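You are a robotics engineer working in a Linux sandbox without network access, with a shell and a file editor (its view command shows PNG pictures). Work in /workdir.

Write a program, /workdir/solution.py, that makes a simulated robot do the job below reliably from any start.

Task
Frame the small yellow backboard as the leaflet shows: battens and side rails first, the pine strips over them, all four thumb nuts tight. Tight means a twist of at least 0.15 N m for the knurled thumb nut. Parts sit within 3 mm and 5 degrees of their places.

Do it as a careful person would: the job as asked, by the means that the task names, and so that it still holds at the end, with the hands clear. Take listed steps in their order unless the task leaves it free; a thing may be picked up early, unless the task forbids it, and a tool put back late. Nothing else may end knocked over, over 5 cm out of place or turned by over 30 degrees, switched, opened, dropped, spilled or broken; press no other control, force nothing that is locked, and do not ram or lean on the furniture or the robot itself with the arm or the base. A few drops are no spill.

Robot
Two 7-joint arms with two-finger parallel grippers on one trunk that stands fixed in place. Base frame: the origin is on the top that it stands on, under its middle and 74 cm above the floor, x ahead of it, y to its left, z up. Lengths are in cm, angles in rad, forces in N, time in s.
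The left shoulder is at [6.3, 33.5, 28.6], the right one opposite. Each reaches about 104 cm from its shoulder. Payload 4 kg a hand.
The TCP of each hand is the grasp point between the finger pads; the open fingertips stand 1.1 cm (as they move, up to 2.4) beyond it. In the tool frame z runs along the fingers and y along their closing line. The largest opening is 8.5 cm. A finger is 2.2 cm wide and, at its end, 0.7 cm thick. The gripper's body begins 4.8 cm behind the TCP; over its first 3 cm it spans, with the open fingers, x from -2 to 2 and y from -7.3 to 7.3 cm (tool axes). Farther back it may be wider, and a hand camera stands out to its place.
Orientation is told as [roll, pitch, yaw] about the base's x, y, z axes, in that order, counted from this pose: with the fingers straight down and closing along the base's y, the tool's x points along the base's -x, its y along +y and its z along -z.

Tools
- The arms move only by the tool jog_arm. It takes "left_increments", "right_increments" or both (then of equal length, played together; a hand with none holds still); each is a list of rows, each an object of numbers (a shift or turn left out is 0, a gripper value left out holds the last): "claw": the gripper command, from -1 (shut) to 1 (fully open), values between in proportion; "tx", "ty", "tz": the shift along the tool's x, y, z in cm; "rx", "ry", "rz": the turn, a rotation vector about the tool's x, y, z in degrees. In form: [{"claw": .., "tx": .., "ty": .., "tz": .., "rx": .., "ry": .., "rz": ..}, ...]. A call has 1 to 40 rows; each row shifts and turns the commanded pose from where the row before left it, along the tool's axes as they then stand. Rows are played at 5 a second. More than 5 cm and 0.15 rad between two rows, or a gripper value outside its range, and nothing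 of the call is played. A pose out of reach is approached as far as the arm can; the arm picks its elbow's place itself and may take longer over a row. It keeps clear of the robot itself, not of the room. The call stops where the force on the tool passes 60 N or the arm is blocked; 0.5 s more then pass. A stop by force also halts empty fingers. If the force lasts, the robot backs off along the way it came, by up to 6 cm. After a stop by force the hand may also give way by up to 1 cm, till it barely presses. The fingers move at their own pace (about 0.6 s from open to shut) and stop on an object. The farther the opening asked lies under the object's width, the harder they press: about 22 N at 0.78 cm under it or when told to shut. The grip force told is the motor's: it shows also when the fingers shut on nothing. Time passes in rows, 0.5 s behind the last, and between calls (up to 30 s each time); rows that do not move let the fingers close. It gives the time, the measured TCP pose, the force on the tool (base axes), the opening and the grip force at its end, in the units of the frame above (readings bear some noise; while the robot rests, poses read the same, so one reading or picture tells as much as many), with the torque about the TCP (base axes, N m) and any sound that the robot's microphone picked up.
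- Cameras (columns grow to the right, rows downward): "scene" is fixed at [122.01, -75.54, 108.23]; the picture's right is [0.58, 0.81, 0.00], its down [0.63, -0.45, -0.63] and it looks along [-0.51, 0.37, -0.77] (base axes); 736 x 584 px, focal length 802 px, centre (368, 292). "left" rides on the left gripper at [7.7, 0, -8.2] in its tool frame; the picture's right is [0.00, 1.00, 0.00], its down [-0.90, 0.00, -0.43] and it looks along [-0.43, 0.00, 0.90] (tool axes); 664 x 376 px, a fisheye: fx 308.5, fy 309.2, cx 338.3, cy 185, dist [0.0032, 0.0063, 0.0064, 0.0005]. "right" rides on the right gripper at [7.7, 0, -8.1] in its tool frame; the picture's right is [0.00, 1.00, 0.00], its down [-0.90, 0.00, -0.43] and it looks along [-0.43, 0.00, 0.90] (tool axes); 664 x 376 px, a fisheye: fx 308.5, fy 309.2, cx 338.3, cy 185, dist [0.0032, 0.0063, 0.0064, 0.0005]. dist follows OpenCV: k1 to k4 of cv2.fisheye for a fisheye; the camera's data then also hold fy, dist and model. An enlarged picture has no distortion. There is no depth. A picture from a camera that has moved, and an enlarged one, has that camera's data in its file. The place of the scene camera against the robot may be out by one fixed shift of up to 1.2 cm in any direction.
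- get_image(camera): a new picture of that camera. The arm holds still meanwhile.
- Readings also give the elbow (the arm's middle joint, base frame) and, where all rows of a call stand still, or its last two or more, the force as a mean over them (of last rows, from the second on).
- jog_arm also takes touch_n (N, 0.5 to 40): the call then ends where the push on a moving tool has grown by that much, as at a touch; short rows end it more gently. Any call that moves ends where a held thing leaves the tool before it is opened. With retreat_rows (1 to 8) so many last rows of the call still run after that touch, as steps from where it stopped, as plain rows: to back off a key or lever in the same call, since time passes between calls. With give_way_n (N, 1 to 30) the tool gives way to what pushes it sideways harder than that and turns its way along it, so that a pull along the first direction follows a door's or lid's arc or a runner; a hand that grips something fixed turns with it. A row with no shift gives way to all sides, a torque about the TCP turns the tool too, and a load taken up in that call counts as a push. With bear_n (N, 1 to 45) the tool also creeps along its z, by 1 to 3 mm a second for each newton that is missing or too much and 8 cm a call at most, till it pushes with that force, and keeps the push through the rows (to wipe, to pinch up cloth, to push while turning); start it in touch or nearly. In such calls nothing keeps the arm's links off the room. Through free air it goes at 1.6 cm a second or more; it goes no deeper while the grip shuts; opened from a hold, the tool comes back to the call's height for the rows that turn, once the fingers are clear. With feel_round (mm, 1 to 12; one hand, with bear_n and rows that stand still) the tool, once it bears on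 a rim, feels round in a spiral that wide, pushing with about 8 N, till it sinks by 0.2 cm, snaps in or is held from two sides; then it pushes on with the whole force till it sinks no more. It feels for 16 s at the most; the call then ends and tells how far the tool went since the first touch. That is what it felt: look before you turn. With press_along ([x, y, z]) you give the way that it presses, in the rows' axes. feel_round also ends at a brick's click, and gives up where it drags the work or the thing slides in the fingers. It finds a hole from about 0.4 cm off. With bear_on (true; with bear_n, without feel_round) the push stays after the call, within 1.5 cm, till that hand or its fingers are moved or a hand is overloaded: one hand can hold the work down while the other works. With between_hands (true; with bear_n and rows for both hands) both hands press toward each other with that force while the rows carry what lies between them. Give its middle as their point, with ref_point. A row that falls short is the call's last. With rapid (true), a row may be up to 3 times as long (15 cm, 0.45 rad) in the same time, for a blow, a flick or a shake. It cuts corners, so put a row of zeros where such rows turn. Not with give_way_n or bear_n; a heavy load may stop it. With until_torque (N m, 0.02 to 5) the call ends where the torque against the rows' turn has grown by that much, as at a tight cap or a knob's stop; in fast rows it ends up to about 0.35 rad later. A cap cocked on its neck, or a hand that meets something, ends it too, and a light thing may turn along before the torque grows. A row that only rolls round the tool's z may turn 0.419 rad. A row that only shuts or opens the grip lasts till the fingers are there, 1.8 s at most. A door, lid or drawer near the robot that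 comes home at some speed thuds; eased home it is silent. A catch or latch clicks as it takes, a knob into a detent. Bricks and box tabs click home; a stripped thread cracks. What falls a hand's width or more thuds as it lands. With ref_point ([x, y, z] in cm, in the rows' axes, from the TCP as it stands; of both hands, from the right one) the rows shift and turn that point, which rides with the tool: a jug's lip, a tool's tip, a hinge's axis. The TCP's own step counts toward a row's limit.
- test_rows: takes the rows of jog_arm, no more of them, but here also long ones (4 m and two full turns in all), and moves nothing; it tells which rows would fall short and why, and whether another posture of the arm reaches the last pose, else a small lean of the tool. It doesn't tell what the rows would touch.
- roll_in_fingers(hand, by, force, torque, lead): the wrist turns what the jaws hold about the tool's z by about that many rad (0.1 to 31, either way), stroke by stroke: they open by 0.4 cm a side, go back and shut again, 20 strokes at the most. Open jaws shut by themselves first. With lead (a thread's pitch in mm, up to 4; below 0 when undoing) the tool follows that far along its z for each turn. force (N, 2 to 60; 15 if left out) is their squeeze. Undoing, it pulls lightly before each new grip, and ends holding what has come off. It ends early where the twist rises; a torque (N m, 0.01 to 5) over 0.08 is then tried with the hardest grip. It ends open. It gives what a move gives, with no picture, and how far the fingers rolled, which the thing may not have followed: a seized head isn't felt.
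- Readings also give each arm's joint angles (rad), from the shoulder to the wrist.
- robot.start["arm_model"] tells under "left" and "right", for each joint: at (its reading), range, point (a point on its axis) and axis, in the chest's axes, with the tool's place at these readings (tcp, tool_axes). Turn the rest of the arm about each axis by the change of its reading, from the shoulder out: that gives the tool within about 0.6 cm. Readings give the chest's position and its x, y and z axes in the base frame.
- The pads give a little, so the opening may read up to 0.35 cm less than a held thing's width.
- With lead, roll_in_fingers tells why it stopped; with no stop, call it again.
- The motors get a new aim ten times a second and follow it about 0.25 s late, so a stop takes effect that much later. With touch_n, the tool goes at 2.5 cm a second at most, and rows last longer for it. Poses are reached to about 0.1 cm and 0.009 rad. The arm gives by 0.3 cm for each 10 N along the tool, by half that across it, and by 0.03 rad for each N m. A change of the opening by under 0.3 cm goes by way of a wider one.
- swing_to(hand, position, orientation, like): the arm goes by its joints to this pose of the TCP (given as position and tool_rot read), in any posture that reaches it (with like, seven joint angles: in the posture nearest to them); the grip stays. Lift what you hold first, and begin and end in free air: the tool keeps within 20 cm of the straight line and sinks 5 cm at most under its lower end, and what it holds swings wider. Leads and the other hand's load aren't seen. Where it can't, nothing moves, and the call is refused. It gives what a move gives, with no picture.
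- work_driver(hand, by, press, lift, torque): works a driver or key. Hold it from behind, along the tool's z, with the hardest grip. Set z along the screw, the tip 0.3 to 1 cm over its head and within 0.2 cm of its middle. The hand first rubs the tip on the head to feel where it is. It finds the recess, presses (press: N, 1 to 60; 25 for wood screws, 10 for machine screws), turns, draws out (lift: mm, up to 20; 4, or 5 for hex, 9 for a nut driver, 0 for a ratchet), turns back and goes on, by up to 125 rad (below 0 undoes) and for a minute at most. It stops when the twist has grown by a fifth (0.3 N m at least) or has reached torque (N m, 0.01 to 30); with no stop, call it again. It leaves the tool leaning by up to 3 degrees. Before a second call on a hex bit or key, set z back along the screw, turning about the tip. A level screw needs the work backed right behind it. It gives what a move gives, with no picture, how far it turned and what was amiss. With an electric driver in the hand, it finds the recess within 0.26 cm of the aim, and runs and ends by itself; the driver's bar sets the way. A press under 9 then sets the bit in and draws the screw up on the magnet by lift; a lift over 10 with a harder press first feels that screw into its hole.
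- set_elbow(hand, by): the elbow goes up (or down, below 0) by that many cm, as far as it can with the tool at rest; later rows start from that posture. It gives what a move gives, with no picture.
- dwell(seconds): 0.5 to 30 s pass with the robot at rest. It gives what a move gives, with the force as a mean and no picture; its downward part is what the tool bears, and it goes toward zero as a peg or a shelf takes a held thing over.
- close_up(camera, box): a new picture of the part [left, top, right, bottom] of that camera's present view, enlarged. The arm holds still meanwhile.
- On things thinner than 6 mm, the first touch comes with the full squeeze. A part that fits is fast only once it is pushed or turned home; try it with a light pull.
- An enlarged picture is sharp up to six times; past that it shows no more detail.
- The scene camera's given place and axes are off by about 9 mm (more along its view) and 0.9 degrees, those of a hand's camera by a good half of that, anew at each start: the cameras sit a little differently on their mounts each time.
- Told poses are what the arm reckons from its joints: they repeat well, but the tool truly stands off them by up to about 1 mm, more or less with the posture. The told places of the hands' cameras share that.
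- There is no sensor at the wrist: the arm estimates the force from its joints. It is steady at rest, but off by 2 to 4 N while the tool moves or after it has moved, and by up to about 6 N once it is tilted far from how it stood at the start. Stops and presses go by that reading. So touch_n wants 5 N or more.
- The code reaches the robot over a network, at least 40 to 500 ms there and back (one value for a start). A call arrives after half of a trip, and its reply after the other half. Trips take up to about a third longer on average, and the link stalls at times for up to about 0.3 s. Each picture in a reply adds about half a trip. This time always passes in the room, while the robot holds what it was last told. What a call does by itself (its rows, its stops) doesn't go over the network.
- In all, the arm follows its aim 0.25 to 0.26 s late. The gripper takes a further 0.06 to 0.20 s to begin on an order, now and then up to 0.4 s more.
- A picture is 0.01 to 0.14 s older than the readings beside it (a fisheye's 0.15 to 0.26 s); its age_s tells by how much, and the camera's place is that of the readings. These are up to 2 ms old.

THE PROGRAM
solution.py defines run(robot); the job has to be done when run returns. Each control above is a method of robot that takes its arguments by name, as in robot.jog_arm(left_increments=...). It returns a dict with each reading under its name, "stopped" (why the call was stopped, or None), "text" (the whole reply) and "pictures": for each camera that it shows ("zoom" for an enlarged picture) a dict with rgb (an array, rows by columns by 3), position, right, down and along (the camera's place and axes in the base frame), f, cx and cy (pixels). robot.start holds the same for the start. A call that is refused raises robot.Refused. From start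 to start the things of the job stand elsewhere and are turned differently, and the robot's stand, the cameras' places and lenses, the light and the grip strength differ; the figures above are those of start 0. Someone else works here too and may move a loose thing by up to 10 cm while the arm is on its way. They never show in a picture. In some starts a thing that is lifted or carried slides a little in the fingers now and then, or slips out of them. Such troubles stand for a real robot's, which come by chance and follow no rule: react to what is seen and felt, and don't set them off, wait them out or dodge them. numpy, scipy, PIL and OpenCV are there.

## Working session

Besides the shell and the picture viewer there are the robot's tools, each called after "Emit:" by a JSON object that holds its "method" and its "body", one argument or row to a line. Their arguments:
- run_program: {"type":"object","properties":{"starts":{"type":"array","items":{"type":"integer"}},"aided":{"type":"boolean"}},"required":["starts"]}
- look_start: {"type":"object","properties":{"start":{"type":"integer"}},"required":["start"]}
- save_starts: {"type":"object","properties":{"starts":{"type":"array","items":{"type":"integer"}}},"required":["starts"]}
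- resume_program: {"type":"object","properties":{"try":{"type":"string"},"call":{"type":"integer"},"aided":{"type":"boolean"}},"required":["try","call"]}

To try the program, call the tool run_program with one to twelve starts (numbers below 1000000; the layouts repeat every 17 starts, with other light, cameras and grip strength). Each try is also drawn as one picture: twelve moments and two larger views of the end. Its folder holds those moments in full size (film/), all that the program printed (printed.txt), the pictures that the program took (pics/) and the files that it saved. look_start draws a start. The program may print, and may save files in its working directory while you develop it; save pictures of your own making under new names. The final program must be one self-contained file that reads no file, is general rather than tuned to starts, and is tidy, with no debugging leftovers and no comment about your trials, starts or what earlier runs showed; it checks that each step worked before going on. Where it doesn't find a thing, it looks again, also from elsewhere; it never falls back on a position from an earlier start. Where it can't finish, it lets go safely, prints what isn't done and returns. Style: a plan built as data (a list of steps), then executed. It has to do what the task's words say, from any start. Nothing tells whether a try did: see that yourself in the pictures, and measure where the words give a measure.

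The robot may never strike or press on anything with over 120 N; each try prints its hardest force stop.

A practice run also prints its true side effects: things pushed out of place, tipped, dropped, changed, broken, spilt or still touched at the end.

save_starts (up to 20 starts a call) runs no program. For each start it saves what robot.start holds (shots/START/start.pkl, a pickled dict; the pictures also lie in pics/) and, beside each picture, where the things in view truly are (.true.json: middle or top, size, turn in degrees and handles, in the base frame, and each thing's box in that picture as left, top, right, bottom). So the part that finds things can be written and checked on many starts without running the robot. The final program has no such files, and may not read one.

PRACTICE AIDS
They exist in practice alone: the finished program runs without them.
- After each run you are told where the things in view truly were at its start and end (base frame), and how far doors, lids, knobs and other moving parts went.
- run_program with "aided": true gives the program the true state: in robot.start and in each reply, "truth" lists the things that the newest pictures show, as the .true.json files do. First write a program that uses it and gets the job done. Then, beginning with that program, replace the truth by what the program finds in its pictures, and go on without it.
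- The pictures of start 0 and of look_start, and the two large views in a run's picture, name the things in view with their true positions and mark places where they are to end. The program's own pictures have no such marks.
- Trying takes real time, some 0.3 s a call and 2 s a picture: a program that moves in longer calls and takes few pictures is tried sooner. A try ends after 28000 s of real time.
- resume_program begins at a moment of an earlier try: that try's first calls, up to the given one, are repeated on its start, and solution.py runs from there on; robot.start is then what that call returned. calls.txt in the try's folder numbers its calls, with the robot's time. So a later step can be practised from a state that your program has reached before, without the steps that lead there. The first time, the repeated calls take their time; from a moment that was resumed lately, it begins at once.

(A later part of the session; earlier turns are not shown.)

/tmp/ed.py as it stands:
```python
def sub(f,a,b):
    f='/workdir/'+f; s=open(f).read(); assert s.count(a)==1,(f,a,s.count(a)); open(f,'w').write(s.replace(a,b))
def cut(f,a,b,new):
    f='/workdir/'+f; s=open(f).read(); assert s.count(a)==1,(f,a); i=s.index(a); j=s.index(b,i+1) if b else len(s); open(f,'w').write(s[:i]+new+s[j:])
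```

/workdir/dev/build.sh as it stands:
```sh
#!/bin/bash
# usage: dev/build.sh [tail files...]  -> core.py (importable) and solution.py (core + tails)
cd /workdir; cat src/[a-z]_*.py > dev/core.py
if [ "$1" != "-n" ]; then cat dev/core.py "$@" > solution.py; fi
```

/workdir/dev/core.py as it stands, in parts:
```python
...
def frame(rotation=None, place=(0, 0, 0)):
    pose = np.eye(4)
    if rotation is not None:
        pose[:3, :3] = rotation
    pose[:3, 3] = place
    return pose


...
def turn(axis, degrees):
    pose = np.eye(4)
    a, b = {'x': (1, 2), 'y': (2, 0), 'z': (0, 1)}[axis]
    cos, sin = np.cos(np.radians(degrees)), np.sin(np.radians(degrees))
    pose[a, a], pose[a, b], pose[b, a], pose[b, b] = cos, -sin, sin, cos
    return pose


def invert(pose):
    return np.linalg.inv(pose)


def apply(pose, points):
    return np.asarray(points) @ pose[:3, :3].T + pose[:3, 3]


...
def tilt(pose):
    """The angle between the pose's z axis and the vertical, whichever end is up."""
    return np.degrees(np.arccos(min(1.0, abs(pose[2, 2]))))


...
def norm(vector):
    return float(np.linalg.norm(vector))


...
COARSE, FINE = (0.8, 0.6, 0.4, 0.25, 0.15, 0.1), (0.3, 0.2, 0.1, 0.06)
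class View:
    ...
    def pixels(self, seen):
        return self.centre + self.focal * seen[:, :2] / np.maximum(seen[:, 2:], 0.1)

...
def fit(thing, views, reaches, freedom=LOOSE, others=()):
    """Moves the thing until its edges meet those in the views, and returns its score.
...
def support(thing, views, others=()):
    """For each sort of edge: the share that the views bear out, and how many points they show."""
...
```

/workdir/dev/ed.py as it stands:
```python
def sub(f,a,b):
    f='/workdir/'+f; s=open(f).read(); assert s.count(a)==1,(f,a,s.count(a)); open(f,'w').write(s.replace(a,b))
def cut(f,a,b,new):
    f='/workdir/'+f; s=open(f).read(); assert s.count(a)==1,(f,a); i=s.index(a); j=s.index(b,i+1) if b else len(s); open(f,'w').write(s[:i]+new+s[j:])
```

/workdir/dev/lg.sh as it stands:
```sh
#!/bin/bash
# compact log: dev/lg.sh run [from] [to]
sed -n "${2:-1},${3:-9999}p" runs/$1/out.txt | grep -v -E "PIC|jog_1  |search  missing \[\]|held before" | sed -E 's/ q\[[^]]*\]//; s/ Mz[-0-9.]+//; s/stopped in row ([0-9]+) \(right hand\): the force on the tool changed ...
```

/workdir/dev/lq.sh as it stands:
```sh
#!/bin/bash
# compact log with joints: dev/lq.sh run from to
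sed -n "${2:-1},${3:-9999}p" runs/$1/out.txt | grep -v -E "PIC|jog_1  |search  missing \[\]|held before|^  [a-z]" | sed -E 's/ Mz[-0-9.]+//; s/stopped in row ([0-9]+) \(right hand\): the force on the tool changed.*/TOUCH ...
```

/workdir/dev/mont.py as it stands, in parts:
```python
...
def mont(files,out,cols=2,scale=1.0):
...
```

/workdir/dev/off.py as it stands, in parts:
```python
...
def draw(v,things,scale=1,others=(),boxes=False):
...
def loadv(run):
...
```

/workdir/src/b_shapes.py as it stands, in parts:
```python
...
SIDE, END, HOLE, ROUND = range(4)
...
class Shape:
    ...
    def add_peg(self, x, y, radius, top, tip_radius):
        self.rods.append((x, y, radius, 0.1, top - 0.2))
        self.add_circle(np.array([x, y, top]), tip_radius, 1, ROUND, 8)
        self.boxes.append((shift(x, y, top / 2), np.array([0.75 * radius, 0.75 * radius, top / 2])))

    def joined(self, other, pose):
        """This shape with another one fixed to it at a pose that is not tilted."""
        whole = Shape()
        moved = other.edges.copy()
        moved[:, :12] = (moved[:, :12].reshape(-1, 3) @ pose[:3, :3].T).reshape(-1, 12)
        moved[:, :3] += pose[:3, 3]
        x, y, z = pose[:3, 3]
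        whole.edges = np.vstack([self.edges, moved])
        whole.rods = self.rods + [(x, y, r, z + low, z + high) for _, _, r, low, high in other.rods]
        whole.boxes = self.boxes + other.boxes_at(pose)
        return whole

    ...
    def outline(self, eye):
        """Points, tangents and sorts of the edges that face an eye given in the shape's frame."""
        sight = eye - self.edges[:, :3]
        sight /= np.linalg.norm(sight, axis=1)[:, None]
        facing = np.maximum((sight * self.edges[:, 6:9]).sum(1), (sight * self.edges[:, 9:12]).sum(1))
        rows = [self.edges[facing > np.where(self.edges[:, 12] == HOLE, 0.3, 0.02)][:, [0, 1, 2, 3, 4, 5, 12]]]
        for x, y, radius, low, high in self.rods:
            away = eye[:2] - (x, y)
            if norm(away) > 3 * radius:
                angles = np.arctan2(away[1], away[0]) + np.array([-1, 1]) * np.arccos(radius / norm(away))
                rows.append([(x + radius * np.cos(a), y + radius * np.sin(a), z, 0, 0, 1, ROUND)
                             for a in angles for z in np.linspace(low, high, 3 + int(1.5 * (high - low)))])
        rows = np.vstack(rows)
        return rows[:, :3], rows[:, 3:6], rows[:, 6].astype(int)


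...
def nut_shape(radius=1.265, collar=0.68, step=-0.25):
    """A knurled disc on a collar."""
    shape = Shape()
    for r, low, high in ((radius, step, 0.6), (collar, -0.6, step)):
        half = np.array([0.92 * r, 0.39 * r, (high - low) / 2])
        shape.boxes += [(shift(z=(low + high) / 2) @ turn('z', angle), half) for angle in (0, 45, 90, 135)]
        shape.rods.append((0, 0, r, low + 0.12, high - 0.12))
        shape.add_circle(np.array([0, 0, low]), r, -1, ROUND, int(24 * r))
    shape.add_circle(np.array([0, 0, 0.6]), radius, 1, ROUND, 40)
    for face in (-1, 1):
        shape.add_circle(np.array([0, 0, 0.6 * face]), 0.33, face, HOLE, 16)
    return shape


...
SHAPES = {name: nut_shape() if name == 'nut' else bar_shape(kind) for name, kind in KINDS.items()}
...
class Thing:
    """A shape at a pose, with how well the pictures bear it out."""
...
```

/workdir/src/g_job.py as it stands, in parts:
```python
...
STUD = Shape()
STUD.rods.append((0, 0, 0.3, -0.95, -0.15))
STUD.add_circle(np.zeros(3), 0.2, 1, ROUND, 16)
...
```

```bash
cd /workdir; for s in 1 17 6; do echo "== $s"; dev/lg.sh 015_start$s | grep -v -E "^#|^  [a-z]" | cut -c1-170; done
```

```text
== 1
left elbow [12.28,31.71,70.19][36.03,13.97,49.96]
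 search short strip[81.97,-17.03,1.5] h89.9 T0 s0.94; long strip[87.48,-17.04,1.49] h89.8 T0 s0.94; batten[33.,-17.06,1.87] h89.8 T0 s0.82; long strip[16.49,-17.06,1.49] 
SURVEY mount[-0.155,-0.162,0.136,-0.001,0.,0.002] backboard[51.98,-12.54,1.78] h0.0 T0 s0.81 work board[51.96,-17.08,0.87] h0.0 T0 s0.68
 grasp nut[57.77,-28.15,1.49] h-0.7 T0 s0.93 -> c14.6 [57.85,-28.43,3.67] yaw105.0 l-30.0 r-0.0 d57 o4.3 skew0 x0.8
 recheck nut[57.75,-28.12,1.47] h-0.7 T0 s0.96; nut[57.57,-35.37,0.59] h0.6 T0 s0.94
 grasp nut[57.75,-28.12,1.47] h-0.7 T0 s0.96 -> c14.6 [57.82,-28.39,3.64] yaw105.0 l-30.0 r-0.0 d57 o4.3 skew0 x0.8
 held [1.04,-0.02,1.8] rot[-19.9,26.2,-72.6] s0.93 handy=False
 set down nut[58.51,-29.08,3.66] h60.4 T90 s0.96
 recheck nut[57.58,-35.34,0.61] h8.3 T0 s0.92; nut[58.51,-29.08,3.66] h60.4 T90 s0.00
 search nut[58.28,-29.36,0.94] h-0.9 T17 s0.55 missing []
TRUE [58.6, -29.2, 2.1] 90
NOW nut[58.28,-29.36,0.94] h-0.9 T17 s0.55 -0.9565239552447948
 NO GRASP nut[58.28,-29.36,0.94] h-0.9 T17 s0.55
 recheck nut[57.56,-35.35,0.59] h12.7 T0 s0.93; nut[58.28,-29.36,0.94] h-0.9 T17 s0.00
 search nut[58.36,-29.01,2.17] h59.4 T87 s0.55 missing []
 grasp nut[58.36,-29.01,2.17] h59.4 T87 s0.55 -> c9.6 [58.42,-29.04,4.05] yaw329.4 l-3.1 r0.0 d52 o4.3 skew0 x0.2
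 held [0.17,-0.02,1.84] rot[-68.4,-69.6,68.6] UNSEEN handy=False
 set down nut[58.57,-29.14,1.5] h30.8 T0 s0.55
 recheck nut[57.58,-35.34,0.59] h13.4 T0 s0.93; nut[58.72,-29.42,1.47] h30.5 T0 s0.92
TRUE [58.8, -29.4, 1.5] 0
NOW nut[58.72,-29.42,1.47] h30.5 T0 s0.92 0.9999999997871489
 grasp nut[58.72,-29.42,1.47] h30.5 T0 s0.92 -> c14.6 [59.,-29.5,3.64] yaw165.0 l-30.0 r-0.0 d68 o4.3 skew0 x0.8
 recheck nut[57.58,-35.34,0.6] h13.2 T0 s0.93; nut[58.71,-29.43,1.47] h30.4 T0 s0.95
 grasp nut[58.71,-29.43,1.47] h30.4 T0 s0.95 -> c14.7 [58.92,-29.63,3.64] yaw135.0 l-30.0 r-0.0 d64 o4.3 skew0 x0.8
 held [0.9,0.,1.8] rot[-18.3,27.2,-73.9] s0.95 handy=False
 set down nut[58.44,-29.11,2.94] h78.8 T90 s0.95
 recheck nut[57.57,-35.35,0.58] h17.0 T0 s0.93; nut[58.44,-29.11,2.94] h78.8 T90 s0.00
 search nut[58.34,-29.02,2.16] h77.4 T88 s0.57 missing []
TRUE [58.6, -29.1, 2.1] 90
NOW nut[58.34,-29.02,2.16] h77.4 T88 s0.57 0.02746754268051239
 grasp nut[58.34,-29.02,2.16] h77.4 T88 s0.57 -> c13.2 [58.46,-29.04,4.04] yaw167.4 l1.6 r0.0 d52 o4.3 skew0 x-0.2
 recheck nut[57.55,-35.35,0.61] h21.0 T0 s0.92; nut[58.34,-29.02,2.16] h77.4 T88 s0.00
 search  missing ['nut']
 !! pick the nut is no longer where it was
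FLIP the nut is no longer where it was
 search batten[32.98,-17.05,1.8] h90.0 T0 s0.91; long strip[16.46,-17.06,1.46] h90.1 T0 s0.88; short strip[21.97,-17.05,1.46] h90.0 T0 s0.90; batten[70.95,-17.07,1.85] h8
 search  missing ['nut']
 search nut[71.08,-4.12,3.11] h-36.7 T85 s0.57 missing []
SURVEY mount[-0.142,-0.213,0.156,-0.002,0.,0.003] backboard[51.93,-12.55,1.76] h-0.1 T0 s0.86 work board[51.96,-17.08,0.87] h0.0 T0 s0.68
 MISSED long strip[87.5,-17.,1.5] yaw90.0 T0
 MISSED nut[58.6,-29.1,2.1] yaw78.0 T90
 GHOST long strip[87.03,-17.25,2.1] h89.9 T3 s0.82
 GHOST nut[71.08,-4.12,3.11] h-36.7 T85 s0.57
 search batten[32.98,-17.05,1.79] h90.0 T0 s0.89; long strip[87.46,-17.05,1.49] h90.1 T0 s0.89; short strip[81.97,-17.06,1.52] h90.1 T0 s0.90; long strip[16.49,-17.05,1.4
 search  missing ['nut']
 search nut[71.07,-4.12,3.13] h-36.1 T83 s0.56 missing []
SURVEY mount[-0.151,-0.188,0.162,-0.001,0.,0.002] backboard[51.93,-12.52,1.75] h-0.1 T0 s0.85 work board[51.96,-17.08,0.87] h0.0 T0 s0.68
 MISSED nut[58.6,-29.1,2.1] yaw78.0 T90
 GHOST nut[71.07,-4.12,3.13] h-36.1 T83 s0.56
NOW nut[57.58,-35.36,0.58] h3.6 T0 s0.90 0.9999999174722664
 grasp nut[57.58,-35.36,0.58] h3.6 T0 s0.90 -> c0.0 [57.58,-35.35,2.63] yaw105.0 l0.0 r0.0 d52 o4.3 skew0 x0.0
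 recheck nut[57.53,-35.37,0.6] h3.7 T0 s0.96
 grasp nut[57.53,-35.37,0.6] h3.7 T0 s0.96 -> c0.0 [57.53,-35.37,2.65] yaw105.0 l-0.0 r-0.0 d52 o4.3 skew0 x0.0
 held [0.02,0.03,1.97] rot[-1.1,-0.1,-78.6] s0.93 handy=True
 set down nut[57.07,-30.6,1.5] h3.4 T0 s0.96
 recheck nut[57.07,-30.6,1.5] h3.4 T0 s0.00
 search nut[57.,-30.7,1.88] h-18.1 T39 s0.91 missing []
TRUE [57.0, -30.6, 1.8] 38
NOW nut[57.,-30.7,1.88] h-18.1 T39 s0.91 0.7816584416833151
END real 440 cpu 94
== 17
left elbow [11.81,30.99,70.21][35.98,13.98,50.01]
 search short strip[81.98,-17.01,1.49] h90.0 T0 s0.88; batten[33.02,-17.03,1.84] h90.0 T0 s0.85; batten[71.,-17.01,1.84] h89.9 T0 s0.87; short strip[22.03,-17.03,1.51] h8
SURVEY mount[0.413,0.108,0.178,0.,-0.001,-0.002] backboard[53.81,-12.81,1.78] h176.6 T0 s0.82 work board[51.96,-17.03,0.88] h0.1 T0 s0.62
 grasp nut[58.95,-35.21,0.62] h4.5 T0 s0.77 -> c14.6 [59.02,-35.49,2.79] yaw105.0 l-30.0 r0.0 d60 o4.3 skew0 x0.8
 recheck nut[58.97,-35.24,0.6] h4.3 T0 s0.90
 grasp nut[58.97,-35.24,0.6] h4.3 T0 s0.90 -> c14.6 [59.04,-35.52,2.78] yaw105.0 l-30.0 r-0.0 d60 o4.3 skew0 x0.8
 held [1.06,-0.02,1.87] rot[-20.3,24.9,-77.5] s0.91 handy=False
 set down nut[59.96,-30.57,3.12] h60.3 T90 s0.90
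 recheck nut[59.96,-30.57,3.12] h60.3 T90 s0.00
 search nut[59.88,-30.41,2.17] h57.3 T87 s0.57 missing []
TRUE [60.0, -30.6, 2.1] 90
NOW nut[59.88,-30.41,2.17] h57.3 T87 s0.57 0.05092985330456415
 grasp nut[59.88,-30.41,2.17] h57.3 T87 s0.57 -> c9.5 [59.95,-30.45,4.05] yaw327.3 l-2.9 r0.0 d53 o4.3 skew0 x0.2
 recheck nut[59.88,-30.41,2.17] h57.3 T87 s0.00
 search nut[60.03,-30.6,2.18] h-118.7 T88 s0.79 missing []
 grasp nut[60.03,-30.6,2.18] h-118.7 T88 s0.79 -> c4.6 [60.65,-30.94,3.83] yaw151.3 l-28.2 r0.0 d68 o4.3 skew0 x0.2
 held [0.19,-0.01,1.86] rot[47.3,-46.9,-80.6] s0.84 handy=False
 set down nut[60.,-30.56,1.5] h-105.3 T0 s0.79
 recheck nut[60.06,-30.56,1.48] h-105.3 T0 s0.71
TRUE [60.0, -30.5, 1.5] 180
NOW nut[60.06,-30.56,1.48] h-105.3 T0 s0.71 0.9999999982113398
 search short strip[81.99,-17.,1.5] h90.0 T0 s0.81; batten[70.99,-16.99,1.8] h90.0 T0 s0.88; batten[33.01,-17.03,1.81] h90.1 T0 s0.88; short strip[22.01,-17.03,1.5] h90.0
SURVEY mount[0.423,0.104,0.19,0.,-0.001,-0.002] backboard[53.72,-12.71,1.76] h176.3 T0 s0.83 work board[51.96,-17.03,0.88] h0.1 T0 s0.62
NOW nut[59.98,-30.53,1.5] h0.3 T0 s0.77 -0.9999998674384071
 grasp nut[59.98,-30.53,1.5] h0.3 T0 s0.77 -> c16.9 [59.98,-31.04,3.72] yaw90.0 l-30.0 r0.0 d56 o4.3 skew0 x0.7
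 recheck nut[60.,-30.48,1.47] h0.7 T0 s0.85
 grasp nut[60.,-30.48,1.47] h0.7 T0 s0.85 -> c16.9 [60.,-30.99,3.68] yaw90.0 l-30.0 r-0.0 d56 o4.3 skew0 x0.7
 held [0.69,-0.03,2.05] rot[23.,23.,87.3] s0.90 handy=False
 set down nut[58.52,-30.55,3.2] h44.9 T89 s0.85
 recheck nut[58.52,-30.55,3.2] h44.9 T89 s0.00
 search  missing ['nut']
Traceback (most recent call last):
  File "solution.py", line 1838, in run
 try: body(_Spy(robot))
      ~~~~^^^^^^^^^^^^^
  File "solution.py", line 1866, in _body
 nut=job.look_closely(nut,upright(nut.place+(0,0,2.2))); x=_tr(job,nut); P('NOW',D(nut),nut.pose[2,2])
  File "solution.py", line 1463, in look_closely
 raise Setback(f'the {part.kind} is no longer where it was')
<run_path>.Setback: the nut is no longer where it was

END real 227 cpu 22
== 6
left elbow [12.2,31.5,70.2][35.97,14.,50.06]
 search short strip[81.96,-16.92,1.45] h90.2 T0 s0.93; batten[32.98,-16.85,1.83] h90.4 T0 s0.78; short strip[22.79,-20.,1.44] h96.2 T0 s0.90; side rail[27.48,-16.87,1.78]
SURVEY mount[0.069,0.22,0.826,-0.007,0.004,-0.007] backboard[51.98,-12.41,1.78] h0.0 T0 s0.79 work board[51.95,-16.91,0.89] h0.1 T0 s0.56
 grasp nut[54.77,-32.02,1.45] h-12.4 T0 s0.88 -> c14.6 [54.85,-32.29,3.63] yaw105.0 l-30.0 r0.0 d55 o4.3 skew0 x0.8
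 recheck nut[54.76,-32.02,1.47] h-10.8 T0 s0.95
 grasp nut[54.76,-32.02,1.47] h-10.8 T0 s0.95 -> c14.6 [54.83,-32.3,3.65] yaw105.0 l-30.0 r-0.0 d55 o4.3 skew0 x0.8
 held [0.96,0.02,1.83] rot[-16.,27.7,-63.] s0.94 handy=False
 set down nut[55.44,-30.37,2.98] h62.2 T90 s0.95
 recheck nut[55.44,-30.37,2.98] h62.2 T90 s0.00
 search nut[55.08,-30.35,1.11] h53.6 T49 s0.52 missing []
TRUE [55.5, -30.5, 2.1] 90
NOW nut[55.08,-30.35,1.11] h53.6 T49 s0.52 0.6542768787195283
 grasp nut[55.08,-30.35,1.11] h53.6 T49 s0.52 -> c15.2 [55.16,-30.4,3.55] yaw330.9 l-0.9 r0.0 d49 o4.3 skew0 x0.1
 recheck nut[55.08,-30.35,1.11] h53.6 T49 s0.00
 search  missing ['nut']
 !! pick the nut is no longer where it was
FLIP the nut is no longer where it was
 search short strip[81.99,-16.89,1.53] h90.2 T0 s0.88; batten[32.98,-16.9,1.8] h90.0 T0 s0.90; batten[70.99,-16.89,1.81] h90.0 T0 s0.92; short strip[22.8,-20.,1.51] h95.8
 search  missing ['nut']
 search nut[70.76,-4.47,3.81] h-39.2 T88 s0.57 missing []
SURVEY mount[0.08,0.243,0.834,-0.006,0.004,-0.008] backboard[51.98,-12.41,1.78] h0.0 T0 s0.85 work board[51.95,-16.91,0.89] h0.1 T0 s0.56
 MISSED nut[55.5,-30.5,2.1] yaw-118.0 T90
 GHOST nut[70.76,-4.47,3.81] h-39.2 T88 s0.57
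 grasp nut[43.59,-30.71,1.45] h0.1 T0 s0.91 -> c14.6 [43.59,-31.,3.63] yaw90.0 l-30.0 r-0.0 d40 o4.3 skew0 x0.8
 recheck nut[43.57,-30.73,1.48] h0.2 T0 s0.96
 grasp nut[43.57,-30.73,1.48] h0.2 T0 s0.96 -> c14.6 [43.64,-31.01,3.65] yaw105.0 l-30.0 r0.0 d44 o4.3 skew0 x0.8
 held [0.98,-0.02,1.8] rot[-19.6,26.3,-73.3] s0.91 handy=False
 set down nut[55.49,-30.46,4.57] h61.1 T89 s0.96
 recheck nut[55.49,-30.46,4.57] h61.1 T89 s0.00
 search nut[65.23,-21.33,0.97] h-125.8 T38 s0.53 missing []
TRUE [55.5, -30.5, 2.1] 90
NOW nut[65.23,-21.33,0.97] h-125.8 T38 s0.53 0.7931897183245414
 NO GRASP nut[65.23,-21.33,0.97] h-125.8 T38 s0.53
 recheck batten[70.99,-16.93,1.79] h90.0 T0 s0.98; nut[65.23,-21.33,0.97] h-125.8 T38 s0.00
 search nut[52.89,-30.98,0.92] h50.1 T35 s0.50 missing []
 NO GRASP nut[52.89,-30.98,0.92] h50.1 T35 s0.50
 recheck nut[52.89,-30.98,0.92] h50.1 T35 s0.00
 search nut[55.03,-29.8,1.88] h94.0 T39 s0.50 missing []
 grasp nut[55.03,-29.8,1.88] h94.0 T39 s0.50 -> c15.6 [54.11,-29.96,3.75] yaw189.9 l31.0 r0.0 d32 o4.3 skew-0 x-0.2
 !! pick the fingers missed the nut
FLIP the fingers missed the nut
 search short strip[81.99,-16.91,1.51] h90.1 T0 s0.91; batten[32.99,-16.9,1.77] h90.0 T0 s0.92; batten[70.99,-16.9,1.8] h90.0 T0 s0.92; side rail[27.49,-16.89,1.77] h90.0
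SURVEY mount[0.071,0.239,0.844,-0.006,0.004,-0.007] backboard[51.99,-12.4,1.76] h0.0 T0 s0.86 work board[51.95,-16.91,0.89] h0.1 T0 s0.56
 MISSED nut[55.5,-29.8,4.4] yaw15.0 T90
 MISSED nut[55.3,-29.8,2.1] yaw-170.0 T90
 GHOST nut[55.38,-30.1,1.28] h-170.5 T89 s0.72
 GHOST nut[55.63,-31.06,2.18] h-165.8 T88 s0.58
 search batten[32.99,-16.91,1.78] h90.0 T0 s0.91; short strip[81.98,-16.89,1.47] h90.1 T0 s0.91; short strip[22.8,-20.01,1.48] h95.8 T0 s0.92; long strip[98.53,-14.25,0.5
 search  missing ['nut']
 search nut[55.5,-29.67,4.28] h-165.6 T89 s0.89 missing []
SURVEY mount[0.058,0.18,0.841,-0.008,0.004,-0.007] backboard[51.97,-12.4,1.75] h0.0 T0 s0.85 work board[51.95,-16.91,0.89] h0.1 T0 s0.56
 MISSED nut[55.3,-29.8,2.1] yaw-170.0 T90
 GHOST nut[55.32,-30.06,1.26] h-171.9 T89 s0.69
NOW nut[55.32,-30.06,1.26] h-171.9 T89 s0.69 0.017459194856905565
 NO GRASP nut[55.32,-30.06,1.26] h-171.9 T89 s0.69
 recheck nut[55.32,-30.06,1.26] h-171.9 T89 s0.00; nut[55.5,-29.67,4.28] h-165.6 T89 s0.00
 search  missing ['nut', 'nut']
 !! pick the nut is no longer where it was
Traceback (most recent call last):
  File "solution.py", line 1838, in run
 try: body(_Spy(robot))
      ~~~~^^^^^^^^^^^^^
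  File "solution.py", line 1865, in _body
 job.pick(nut); ok=is_handy(job.part,job.held); job.set_down(); nut=job.part
 ~~~~~~~~^^^^^
  File "solution.py", line 1795, in f
 try: r=g(self,*a,**k)
        ~^^^^^^^^^^^^^
  File "solution.py", line 1496, in pick
 part, grasp = self.size_up(part)
               ~~~~~~~~~~~~^^^^^^
  File "solution.py", line 1485, in size_up
 looked_from, part = pose, self.look_closely(part, pose)
                           ~~~~~~~~~~~~~~~~~^^^^^^^^^^^^
  File "solution.py", line 1463, in look_closely
 raise Setback(f'the {part.kind} is no longer where it was')
<run_path>.Setback: the nut is no longer where it was

END real 445 cpu 87
```

```bash
cd /workdir; for s in 1 17 6; do echo "== $s"; grep -n -E "PIC|TRUE" runs/015_start$s/out.txt | sed 's/ *#[0-9]* //' | tr '\n' ' '; echo; done; cat dev/mont.py; dev/lq.sh 015_start17 30 110 | grep "^#" | cut -c1-170
```

```text
== 1
7:PIC 0 10:PIC 1 13:PIC 2 16:PIC 3 19:PIC 4 22:PIC 5 25:PIC 6 47:PIC 7 57:PIC 8 67:PIC 9 70:PIC 10 73:TRUE [58.6, -29.2, 2.1] 90 78:PIC 11 81:PIC 12 91:PIC 13 101:PIC 14 104:TRUE [58.8, -29.4, 1.5] 0 109:PIC 15 124:PIC 16 134:PIC 17 137:PIC 18 140:TRUE [58.6, -29.1, 2.1] 90 145:PIC 19 148:PIC 20 155:PIC 21 158:PIC 22 161:PIC 23 164:PIC 24 167:PIC 25 170:PIC 26 173:PIC 27 198:PIC 28 202:PIC 29 205:PIC 30 208:PIC 31 211:PIC 32 214:PIC 33 217:PIC 34 243:PIC 35 253:PIC 36 263:PIC 37 266:TRUE [57.0, -30.6, 1.8] 38 
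== 17
7:PIC 0 10:PIC 1 13:PIC 2 16:PIC 3 19:PIC 4 22:PIC 5 25:PIC 6 47:PIC 7 57:PIC 8 67:PIC 9 70:PIC 10 73:TRUE [60.0, -30.6, 2.1] 90 78:PIC 11 82:PIC 12 92:PIC 13 102:PIC 14 105:TRUE [60.0, -30.5, 1.5] 180 109:PIC 15 112:PIC 16 115:PIC 17 118:PIC 18 121:PIC 19 124:PIC 20 127:PIC 21 151:PIC 22 162:PIC 23 172:PIC 24 175:PIC 25 
== 6
7:PIC 0 10:PIC 1 13:PIC 2 16:PIC 3 19:PIC 4 22:PIC 5 25:PIC 6 47:PIC 7 57:PIC 8 67:PIC 9 70:PIC 10 73:TRUE [55.5, -30.5, 2.1] 90 78:PIC 11 82:PIC 12 89:PIC 13 93:PIC 14 96:PIC 15 99:PIC 16 102:PIC 17 105:PIC 18 108:PIC 19 133:PIC 20 143:PIC 21 153:PIC 22 156:PIC 23 159:TRUE [55.5, -30.5, 2.1] 90 164:PIC 24 167:PIC 25 173:PIC 26 176:PIC 27 190:PIC 28 194:PIC 29 197:PIC 30 200:PIC 31 203:PIC 32 206:PIC 33 209:PIC 34 234:PIC 35 238:PIC 36 241:PIC 37 244:PIC 38 247:PIC 39 250:PIC 40 253:PIC 41 278:PIC 42 281:PIC 43 
import sys
from PIL import Image
def mont(files,out,cols=2,scale=1.0):
    ims=[Image.open(f).convert('RGB') if isinstance(f,str) else Image.fromarray(f) for f in files]
    ims=[i.resize((int(i.width*scale),int(i.height*scale)),Image.LANCZOS) for i in ims]
    rows=[ims[i:i+cols] for i in range(0,len(ims),cols)]
    W=max(sum(i.width for i in r) for r in rows);H=sum(max(i.height for i in r) for r in rows)
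    M=Image.new('RGB',(W,H));y=0
    for r in rows:
        x=0
        for i in r: M.paste(i,(x,y));x+=i.width
        y+=max(i.height for i in r)
    M.save(out)
if __name__=='__main__':
    mont(sys.argv[4:],sys.argv[1],int(sys.argv[2]),float(sys.argv[3]))
#26 jog_10  [60.45,-40.76,14.32] yaw104.8 l-29.9 r0.1 d64 F[-1.,2.,-2.] o8.51 q[-0.4,0.9,0.,1.,-0.4,1.5,-0.8] t48 
#30 jog_4  [59.06,-35.47,5.72] yaw105.1 l-30.2 r-0.2 d60 F[0.,2.,-1.] o4.37 q[-0.3,1.,0.,1.3,-0.4,1.2,-0.8] t51 
#31 jog_7 {'touch_n': 9.0} [59.,-35.52,2.76] yaw104.8 l-30.0 r0.3 d60 F[1.,0.,0.] o4.37 q[-0.3,1.,0.,1.3,-0.4,1.2,-0.8] t53 
#32 jog_2  [59.02,-35.52,2.8] yaw104.9 l-29.9 r0.2 d60 F[1.,1.,0.] o2.32 q[-0.3,1.,0.,1.3,-0.4,1.2,-0.8] t54 
#33 jog_7  [59.04,-35.55,4.] yaw104.8 l-29.9 r0.2 d60 F[-1.,0.,0.] o2.32 q[-0.3,1.,0.,1.3,-0.4,1.2,-0.8] t56 
#34 jog_4  [59.02,-35.5,5.82] yaw104.8 l-29.9 r0.2 d60 F[-1.,2.,-1.] o2.32 q[-0.3,1.,0.,1.3,-0.4,1.2,-0.8] t58 
#38 jog_16  [58.08,-29.47,5.58] yaw149.7 l59.9 r-0.5 d34 F[0.,-1.,0.] o2.32 q[1.2,1.3,1.,2.2,-0.2,-0.4,-1.3] t63 
#39 jog_8 {'touch_n': 6.0} [58.09,-29.51,3.13] yaw149.7 l60.2 r-0.5 d35 F[-2.,-1.,0.] o2.32 q[1.2,1.4,1.,2.2,-0.2,-0.4,-1.3] t65 
#40 jog_2  [58.09,-29.51,3.13] yaw149.7 l60.2 r-0.5 d35 F[-2.,-1.,0.] o3.73 q[1.2,1.4,1.,2.2,-0.2,-0.4,-1.3] t66 
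#41 jog_9  [55.82,-28.23,6.65] yaw149.7 l60.2 r-0.5 d33 F[0.,-1.,0.] o3.73 q[1.3,1.3,1.,2.3,-0.2,-0.4,-1.2] t69 
#42 jog_10  [59.97,-30.55,18.33] yaw165.3 l-0.3 r0.3 d58 F[0.,0.,0.] o8.51 q[0.1,0.7,0.,1.3,0.,1.2,-0.3] t72 
#45 jog_11  [60.02,-30.56,22.36] yaw234.8 l-0.0 r0.3 d59 F[0.,1.,-2.] o8.51 q[-0.1,0.6,-0.3,1.3,0.2,1.3,0.8] t76 
#49 jog_14  [59.47,-30.2,17.01] yaw327.5 l-2.8 r0.3 d56 F[0.,3.,0.] o8.51 q[-0.3,0.7,-0.6,1.4,0.5,1.1,2.1] t82 
#52 set_ {'by': 15} [59.45,-30.12,17.03] yaw327.5 l-2.8 r0.3 d56 F[-1.,1.,1.] o8.51 q[-0.1,0.7,-0.4,1.4,0.3,1.1,2.3] t84 
#53 jog_11  [60.03,-29.98,21.07] yaw257.3 l-3.0 r-0.2 d59 F[-1.,2.,-2.] o8.51 q[0.1,0.6,0.,1.3,0.1,1.3,1.2] t87 
#57 jog_16  [60.62,-30.88,6.84] yaw150.9 l-28.0 r0.2 d68 F[1.,2.,0.] o4.37 q[0.,1.2,0.3,0.8,-0.4,1.7,-0.3] t93 
#58 jog_8 {'touch_n': 9.0} [60.66,-30.99,3.79] yaw151.1 l-28.5 r0.0 d68 F[0.,2.,-1.] o4.37 q[0.,1.2,0.3,0.8,-0.4,1.6,-0.3] t95 
#59 jog_2  [60.66,-30.98,3.8] yaw151.6 l-28.4 r-0.1 d68 F[0.,3.,1.] o2.32 q[0.,1.2,0.3,0.8,-0.4,1.6,-0.3] t96 
#60 jog_7  [60.71,-31.,5.06] yaw151.6 l-28.4 r-0.1 d68 F[-1.,5.,-2.] o2.32 q[0.,1.2,0.3,0.8,-0.4,1.7,-0.3] t98 
#61 jog_4  [60.68,-31.01,6.83] yaw151.6 l-28.4 r-0.1 d68 F[-2.,4.,-2.] o2.32 q[0.,1.2,0.3,0.8,-0.4,1.7,-0.3] t100 
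#65 jog_14  [58.31,-30.04,5.62] yaw165.5 l60.0 r0.9 d29 F[-2.,-2.,0.] o2.32 q[0.7,1.,0.4,2.4,-0.4,-1.1,-0.5] t105 
#66 jog_8 {'touch_n': 6.0} [58.35,-30.12,3.06] yaw164.6 l60.2 r-0.1 d30 F[0.,0.,0.] o2.32 q[0.6,1.1,0.4,2.4,-0.5,-1.1,-0.5] t107 
#67 jog_2  [58.34,-30.11,3.04] yaw164.6 l60.2 r-0.0 d30 F[0.,0.,0.] o3.73 q[0.6,1.1,0.4,2.4,-0.5,-1.1,-0.5] t108 
#68 jog_7  [55.77,-29.39,6.52] yaw164.6 l60.2 r-0.0 d27 F[-1.,-1.,-1.] o3.73 q[0.7,1.,0.4,2.5,-0.5,-1.1,-0.5] t110 
#69 jog_10  [60.01,-30.58,16.79] yaw164.9 l-0.1 r0.0 d57 F[2.,1.,0.] o8.51 q[0.2,0.7,0.2,1.4,-0.1,1.1,-0.2] t114 
#72 jog_13  [55.23,-22.49,27.83] yaw78.1 l-0.3 r-0.1 d59 F[-1.,1.,-1.] o8.51 q[0.6,0.5,0.6,1.3,-0.3,1.4,-1.8] t118 
#75 jog_14  [33.67,-20.19,34.14] yaw168.3 l-8.9 r0.1 d50 F[-1.,1.,0.] o8.51 q[0.6,0.1,0.2,1.7,-0.1,1.5,-0.5] t122 
```

```bash
cd /workdir/dev; cat > /tmp/v1.py <<'EOF'
from off import *
cases=[('015_start1',(58.6,-29.2,2.1),[9,10,11,12,13,17,18,19,20]),('015_start17',(60,-30.6,2.1),[9,10,11,12]),('015_start17',(60,-30.5,1.5),[14,22]),('015_start17',(59.1,-29.9,2.1),[24,25]),('015_start6',(55.5,-30.5,2.1),[9,10,11,12]),('015_start1',(58.6,-29.2,2.1),[21,22,24])]
ims=[]
for r,p,idx in cases:
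    V=loadv(r)
    for i in idx:
        v=V[i]; s=apply(invert(v.pose),np.array([p])); c=v.pixels(s)[0]; h=int(3*v.focal/s[0,2])
        im=cv2.resize(cv2.getRectSubPix(v.rgb,(2*h,2*h),tuple(map(float,c))),(200,200),interpolation=cv2.INTER_CUBIC)
        cv2.putText(im,f'{r[9:]}:{i}',(2,14),0,.5,(255,0,0),1); ims.append(im)
mont(ims,'m0.png',6)
EOF
PYTHONPATH=. python3 /tmp/v1.py
```

```text
Traceback (most recent call last):
  File "/tmp/v1.py", line 1, in <module>
    from off import *
  File "/workdir/dev/off.py", line 1, in <module>
    import sys,pickle,json,time,numpy as np,cv2
ModuleNotFoundError: No module named 'cv2'
```

View /workdir/dev/m0.png

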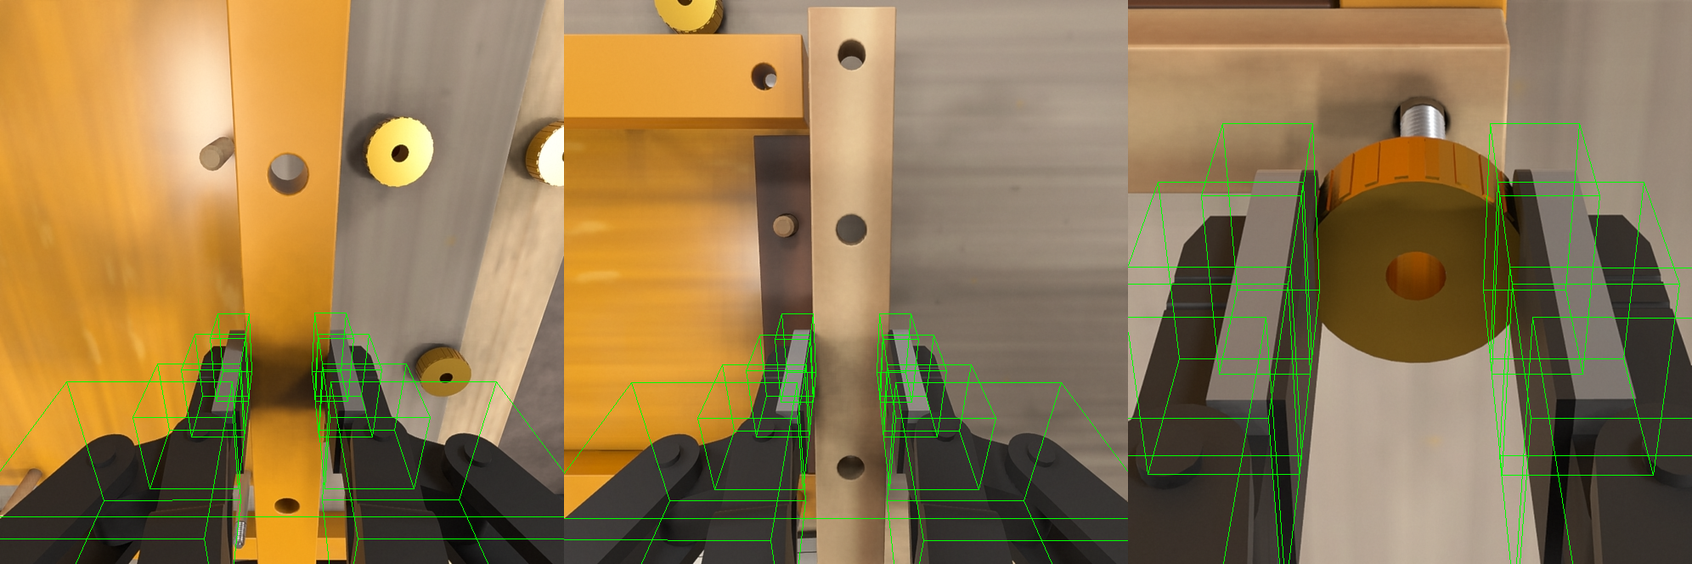

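```bash
cd /workdir/dev; echo $PYTHONPATH; cp /tmp/v1.py v1.py; python3 v1.py
```

```text
(no output)
```

View /workdir/dev/m0.png

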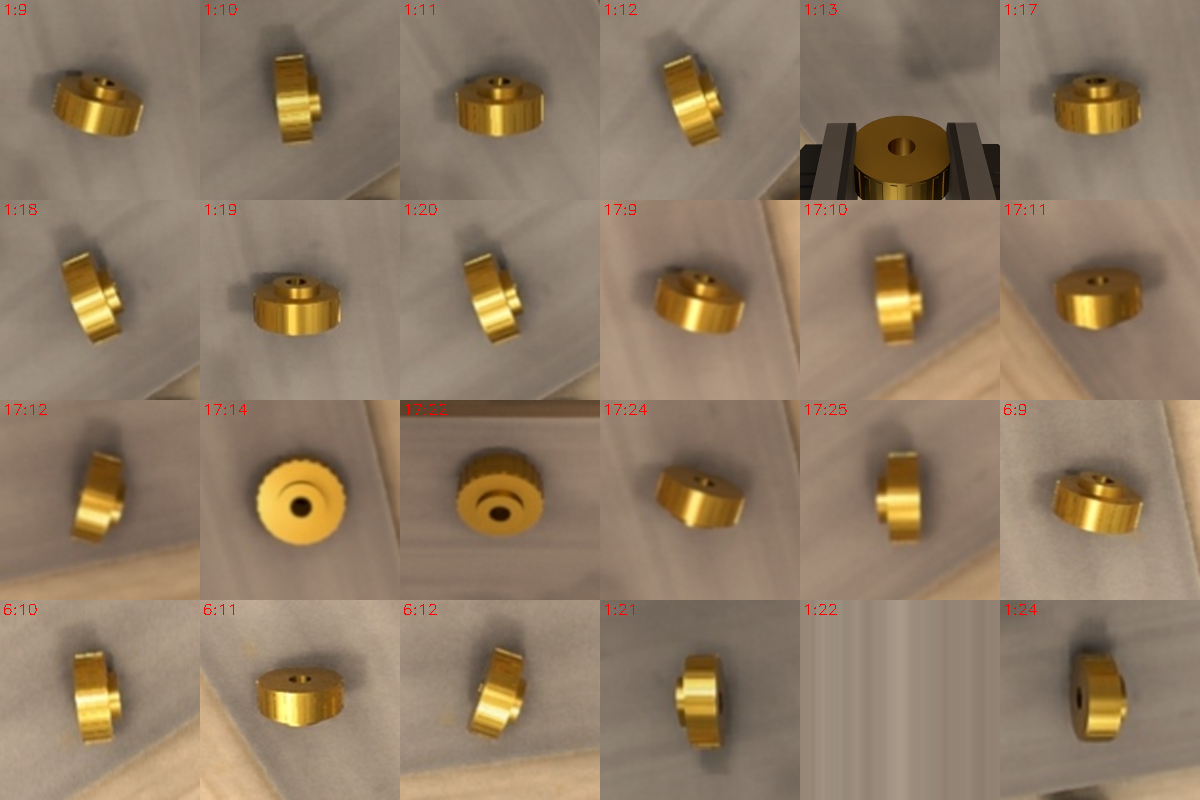

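```bash
cd /workdir/dev; cat > e.py <<'EOF'
from ed import *
sub('src/b_shapes.py',"self.rods.append((x, y, radius, 0.1, top - 0.2))","self.rods.append((x, y, radius, 0.1, top - 0.2, ROUND))")
sub('src/b_shapes.py',"[(x, y, r, z + low, z + high) for _, _, r, low, high in other.rods]","[(x, y, r, z + low, z + high, ROUND) for _, _, r, low, high, _ in other.rods]")
sub('src/b_shapes.py',"for x, y, radius, low, high in self.rods:","for x, y, radius, low, high, sort in self.rods:")
sub('src/b_shapes.py',"z, 0, 0, 1, ROUND)","z, 0, 0, 1, sort)")
sub('src/b_shapes.py',"if norm(away) > 3 * radius:","if norm(away) > 2 * radius:")
sub('src/b_shapes.py',"for r, low, high in ((radius, step, 0.6), (collar, -0.6, step)):","for r, low, high, sort in ((radius, step, 0.6, ROUND), (collar, -0.6, step, END)):")
sub('src/b_shapes.py',"shape.rods.append((0, 0, r, low + 0.12, high - 0.12))","shape.rods.append((0, 0, r, low + 0.12, high - 0.12, sort))")
sub('src/b_shapes.py',"r, -1, ROUND, int(24 * r))","r, -1, sort, int(24 * r))")
sub('src/g_job.py',"STUD.rods.append((0, 0, 0.3, -0.95, -0.15))","STUD.rods.append((0, 0, 0.3, -0.95, -0.15, ROUND))")
EOF
python3 e.py; ./build.sh -n; cat > v2.py <<'EOF'
from off import *
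cases=[('015_start1',(58.6,-29.2,2.1),60,90,[[9],[10],[11],[12],[9,10],[11,12]]),('015_start1',(58.6,-29.1,2.1),78,90,[[17],[18],[19,20],[21,22,23,24,25,26,27]]),('015_start17',(60,-30.6,2.1),60,90,[[9,10],[11,12]]),('015_start17',(60,-30.5,1.5),0,180,[[14],[22],list(range(15,22))]),('015_start17',(59.1,-29.9,2.1),57,90,[[24,25]]),('015_start6',(55.5,-30.5,2.1),62,90,[[9,10],[11,12]])]
ims=[]
for r,p,yaw,T,sets in cases:
    V=loadv(r)
    for idx in sets:
        vs=[V[i] for i in idx]; out=[]
        ts=[Thing('nut',SHAPES['nut'],frame(place=p)@turn('z',yaw)@turn('x',T+f)) for f in (0,180)]
        for t in ts:
            fit(t,vs,COARSE[1:],np.array([.3,.3,.3,.2,.2,.01])); s,n=support(t,vs); out.append(f'{t.score:.2f} {np.round(s[1:],2)} {n[1:]} d{np.round(t.place-p,2)} T{tilt(t.pose):.0f}')
        print(r[9:],idx,' | '.join(out))
        t=max(ts,key=lambda t:t.score); v=vs[0]
        s=apply(invert(v.pose),np.array([p])); c=v.pixels(s)[0]; h=int(2*v.focal/s[0,2])
        im=draw(v,[t],3); im=cv2.resize(cv2.getRectSubPix(im,(6*h,6*h),tuple(map(float,3*c+1))),(260,260),interpolation=cv2.INTER_AREA); ims.append(im)
mont(ims,'m0.png',6)
EOF
python3 v2.py
```

```text
1 [9] 0.62 [0.6 0.5 0.7] [ 8. 16. 61.] d[-0.18  0.19  0.06] T87 | 0.66 [0.55 0.   0.74] [22.  0. 50.] d[0.04 0.03 0.01] T88
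1 [10] 0.43 [0.26 0.   0.66] [13.  0. 54.] d[-0.17  0.16  0.01] T85 | 0.83 [0.88 0.   0.74] [13.  0. 36.] d[-0.04 -0.02 -0.08] T89
1 [11] 0.63 [0.74 0.45 0.67] [ 7. 16. 60.] d[-0.19  0.16  0.11] T88 | 0.60 [0.41 0.   0.81] [22.  0. 51.] d[-0.04  0.01 -0.08] T90
1 [12] 0.53 [0.39 0.   0.67] [12.  0. 57.] d[-0.23  0.14 -0.01] T85 | 0.84 [0.87 0.   0.76] [13.  0. 45.] d[-0.11 -0.   -0.15] T88
1 [9, 10] 0.52 [0.37 0.48 0.7 ] [ 21.  16. 115.] d[-0.2   0.19  0.04] T87 | 0.73 [0.63 0.   0.8 ] [35.  0. 86.] d[-0.01  0.02 -0.04] T89
1 [11, 12] 0.59 [0.58 0.49 0.67] [ 20.  16. 115.] d[-0.23  0.18 -0.04] T86 | 0.72 [0.66 0.   0.75] [35.  0. 97.] d[-0.08  0.03 -0.11] T87
1 [17] 0.65 [0.72 0.49 0.71] [ 7. 16. 60.] d[-0.21  0.07  0.09] T89 | 0.67 [0.53 0.   0.81] [22.  0. 51.] d[ 0.03 -0.   -0.02] T89
1 [18] 0.58 [0.71 0.   0.44] [13.  0. 36.] d[-0.16  0.02  0.01] T89 | 0.87 [0.92 0.   0.79] [13.  0. 46.] d[-0.05 -0.01 -0.02] T86
1 [19, 20] 0.55 [0.54 0.46 0.6 ] [ 20.  16. 114.] d[-0.16  0.1   0.14] T86 | 0.77 [0.7  0.   0.81] [35.  0. 97.] d[-0.03  0.02 -0.04] T88
1 [21, 22, 23, 24, 25, 26, 27] 0.52 [0.38 0.   0.65] [ 47.   0. 139.] d[-0.22 -0.02 -0.05] T84 | 0.73 [0.71 0.   0.72] [ 36.   0. 152.] d[ 0.01 -0.03  0.  ] T90
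17 [9, 10] 0.52 [0.42 0.46 0.66] [ 21.  16. 115.] d[-0.15  0.16 -0.1 ] T87 | 0.63 [0.48 0.   0.78] [35.  0. 86.] d[ 0.03  0.   -0.2 ] T89
17 [11, 12] 0.43 [0.23 0.   0.72] [35.  0. 95.] d[-0.24  0.12 -0.09] T88 | 0.72 [0.64 0.76 0.72] [ 20.  16. 114.] d[ 0.04 -0.05 -0.09] T88
17 [14] 0.64 [0.38 0.72 0.88] [16. 16. 41.] d[-0.15  0.01 -0.13] T12 | 0.73 [0.   0.58 0.87] [ 0. 16. 47.] d[-0.15  0.01 -0.24] T12
17 [22] 0.73 [0.43 0.92 0.88] [22. 16. 55.] d[-0.    0.06 -0.09] T1 | 0.43 [0.   0.19 0.88] [ 0. 16. 60.] d[-0.   -0.08 -0.31] T1
17 [15, 16, 17, 18, 19, 20, 21] 0.69 [0.43 0.77 0.91] [ 54.  48. 144.] d[-0.02 -0.06  0.01] T4 | 0.75 [0.   0.59 0.91] [  0.  48. 161.] d[-0.02 -0.07 -0.31] T5
17 [24, 25] 0.79 [0.82 0.   0.72] [20.  0. 94.] d[-0.02  0.05 -0.03] T89 | 0.48 [0.29 0.   0.71] [35.  0. 85.] d[ 0.26 -0.1  -0.08] T89
6 [9, 10] 0.50 [0.39 0.   0.61] [ 21.   0. 115.] d[-0.14  0.21 -0.01] T88 | 0.72 [0.59 0.   0.82] [35.  0. 86.] d[ 0.    0.05 -0.19] T89
6 [11, 12] 0.46 [0.28 0.   0.7 ] [35.  0. 96.] d[-0.26  0.17 -0.05] T87 | 0.76 [0.73 0.79 0.73] [ 20.   7. 114.] d[ 0.    0.04 -0.05] T89
```

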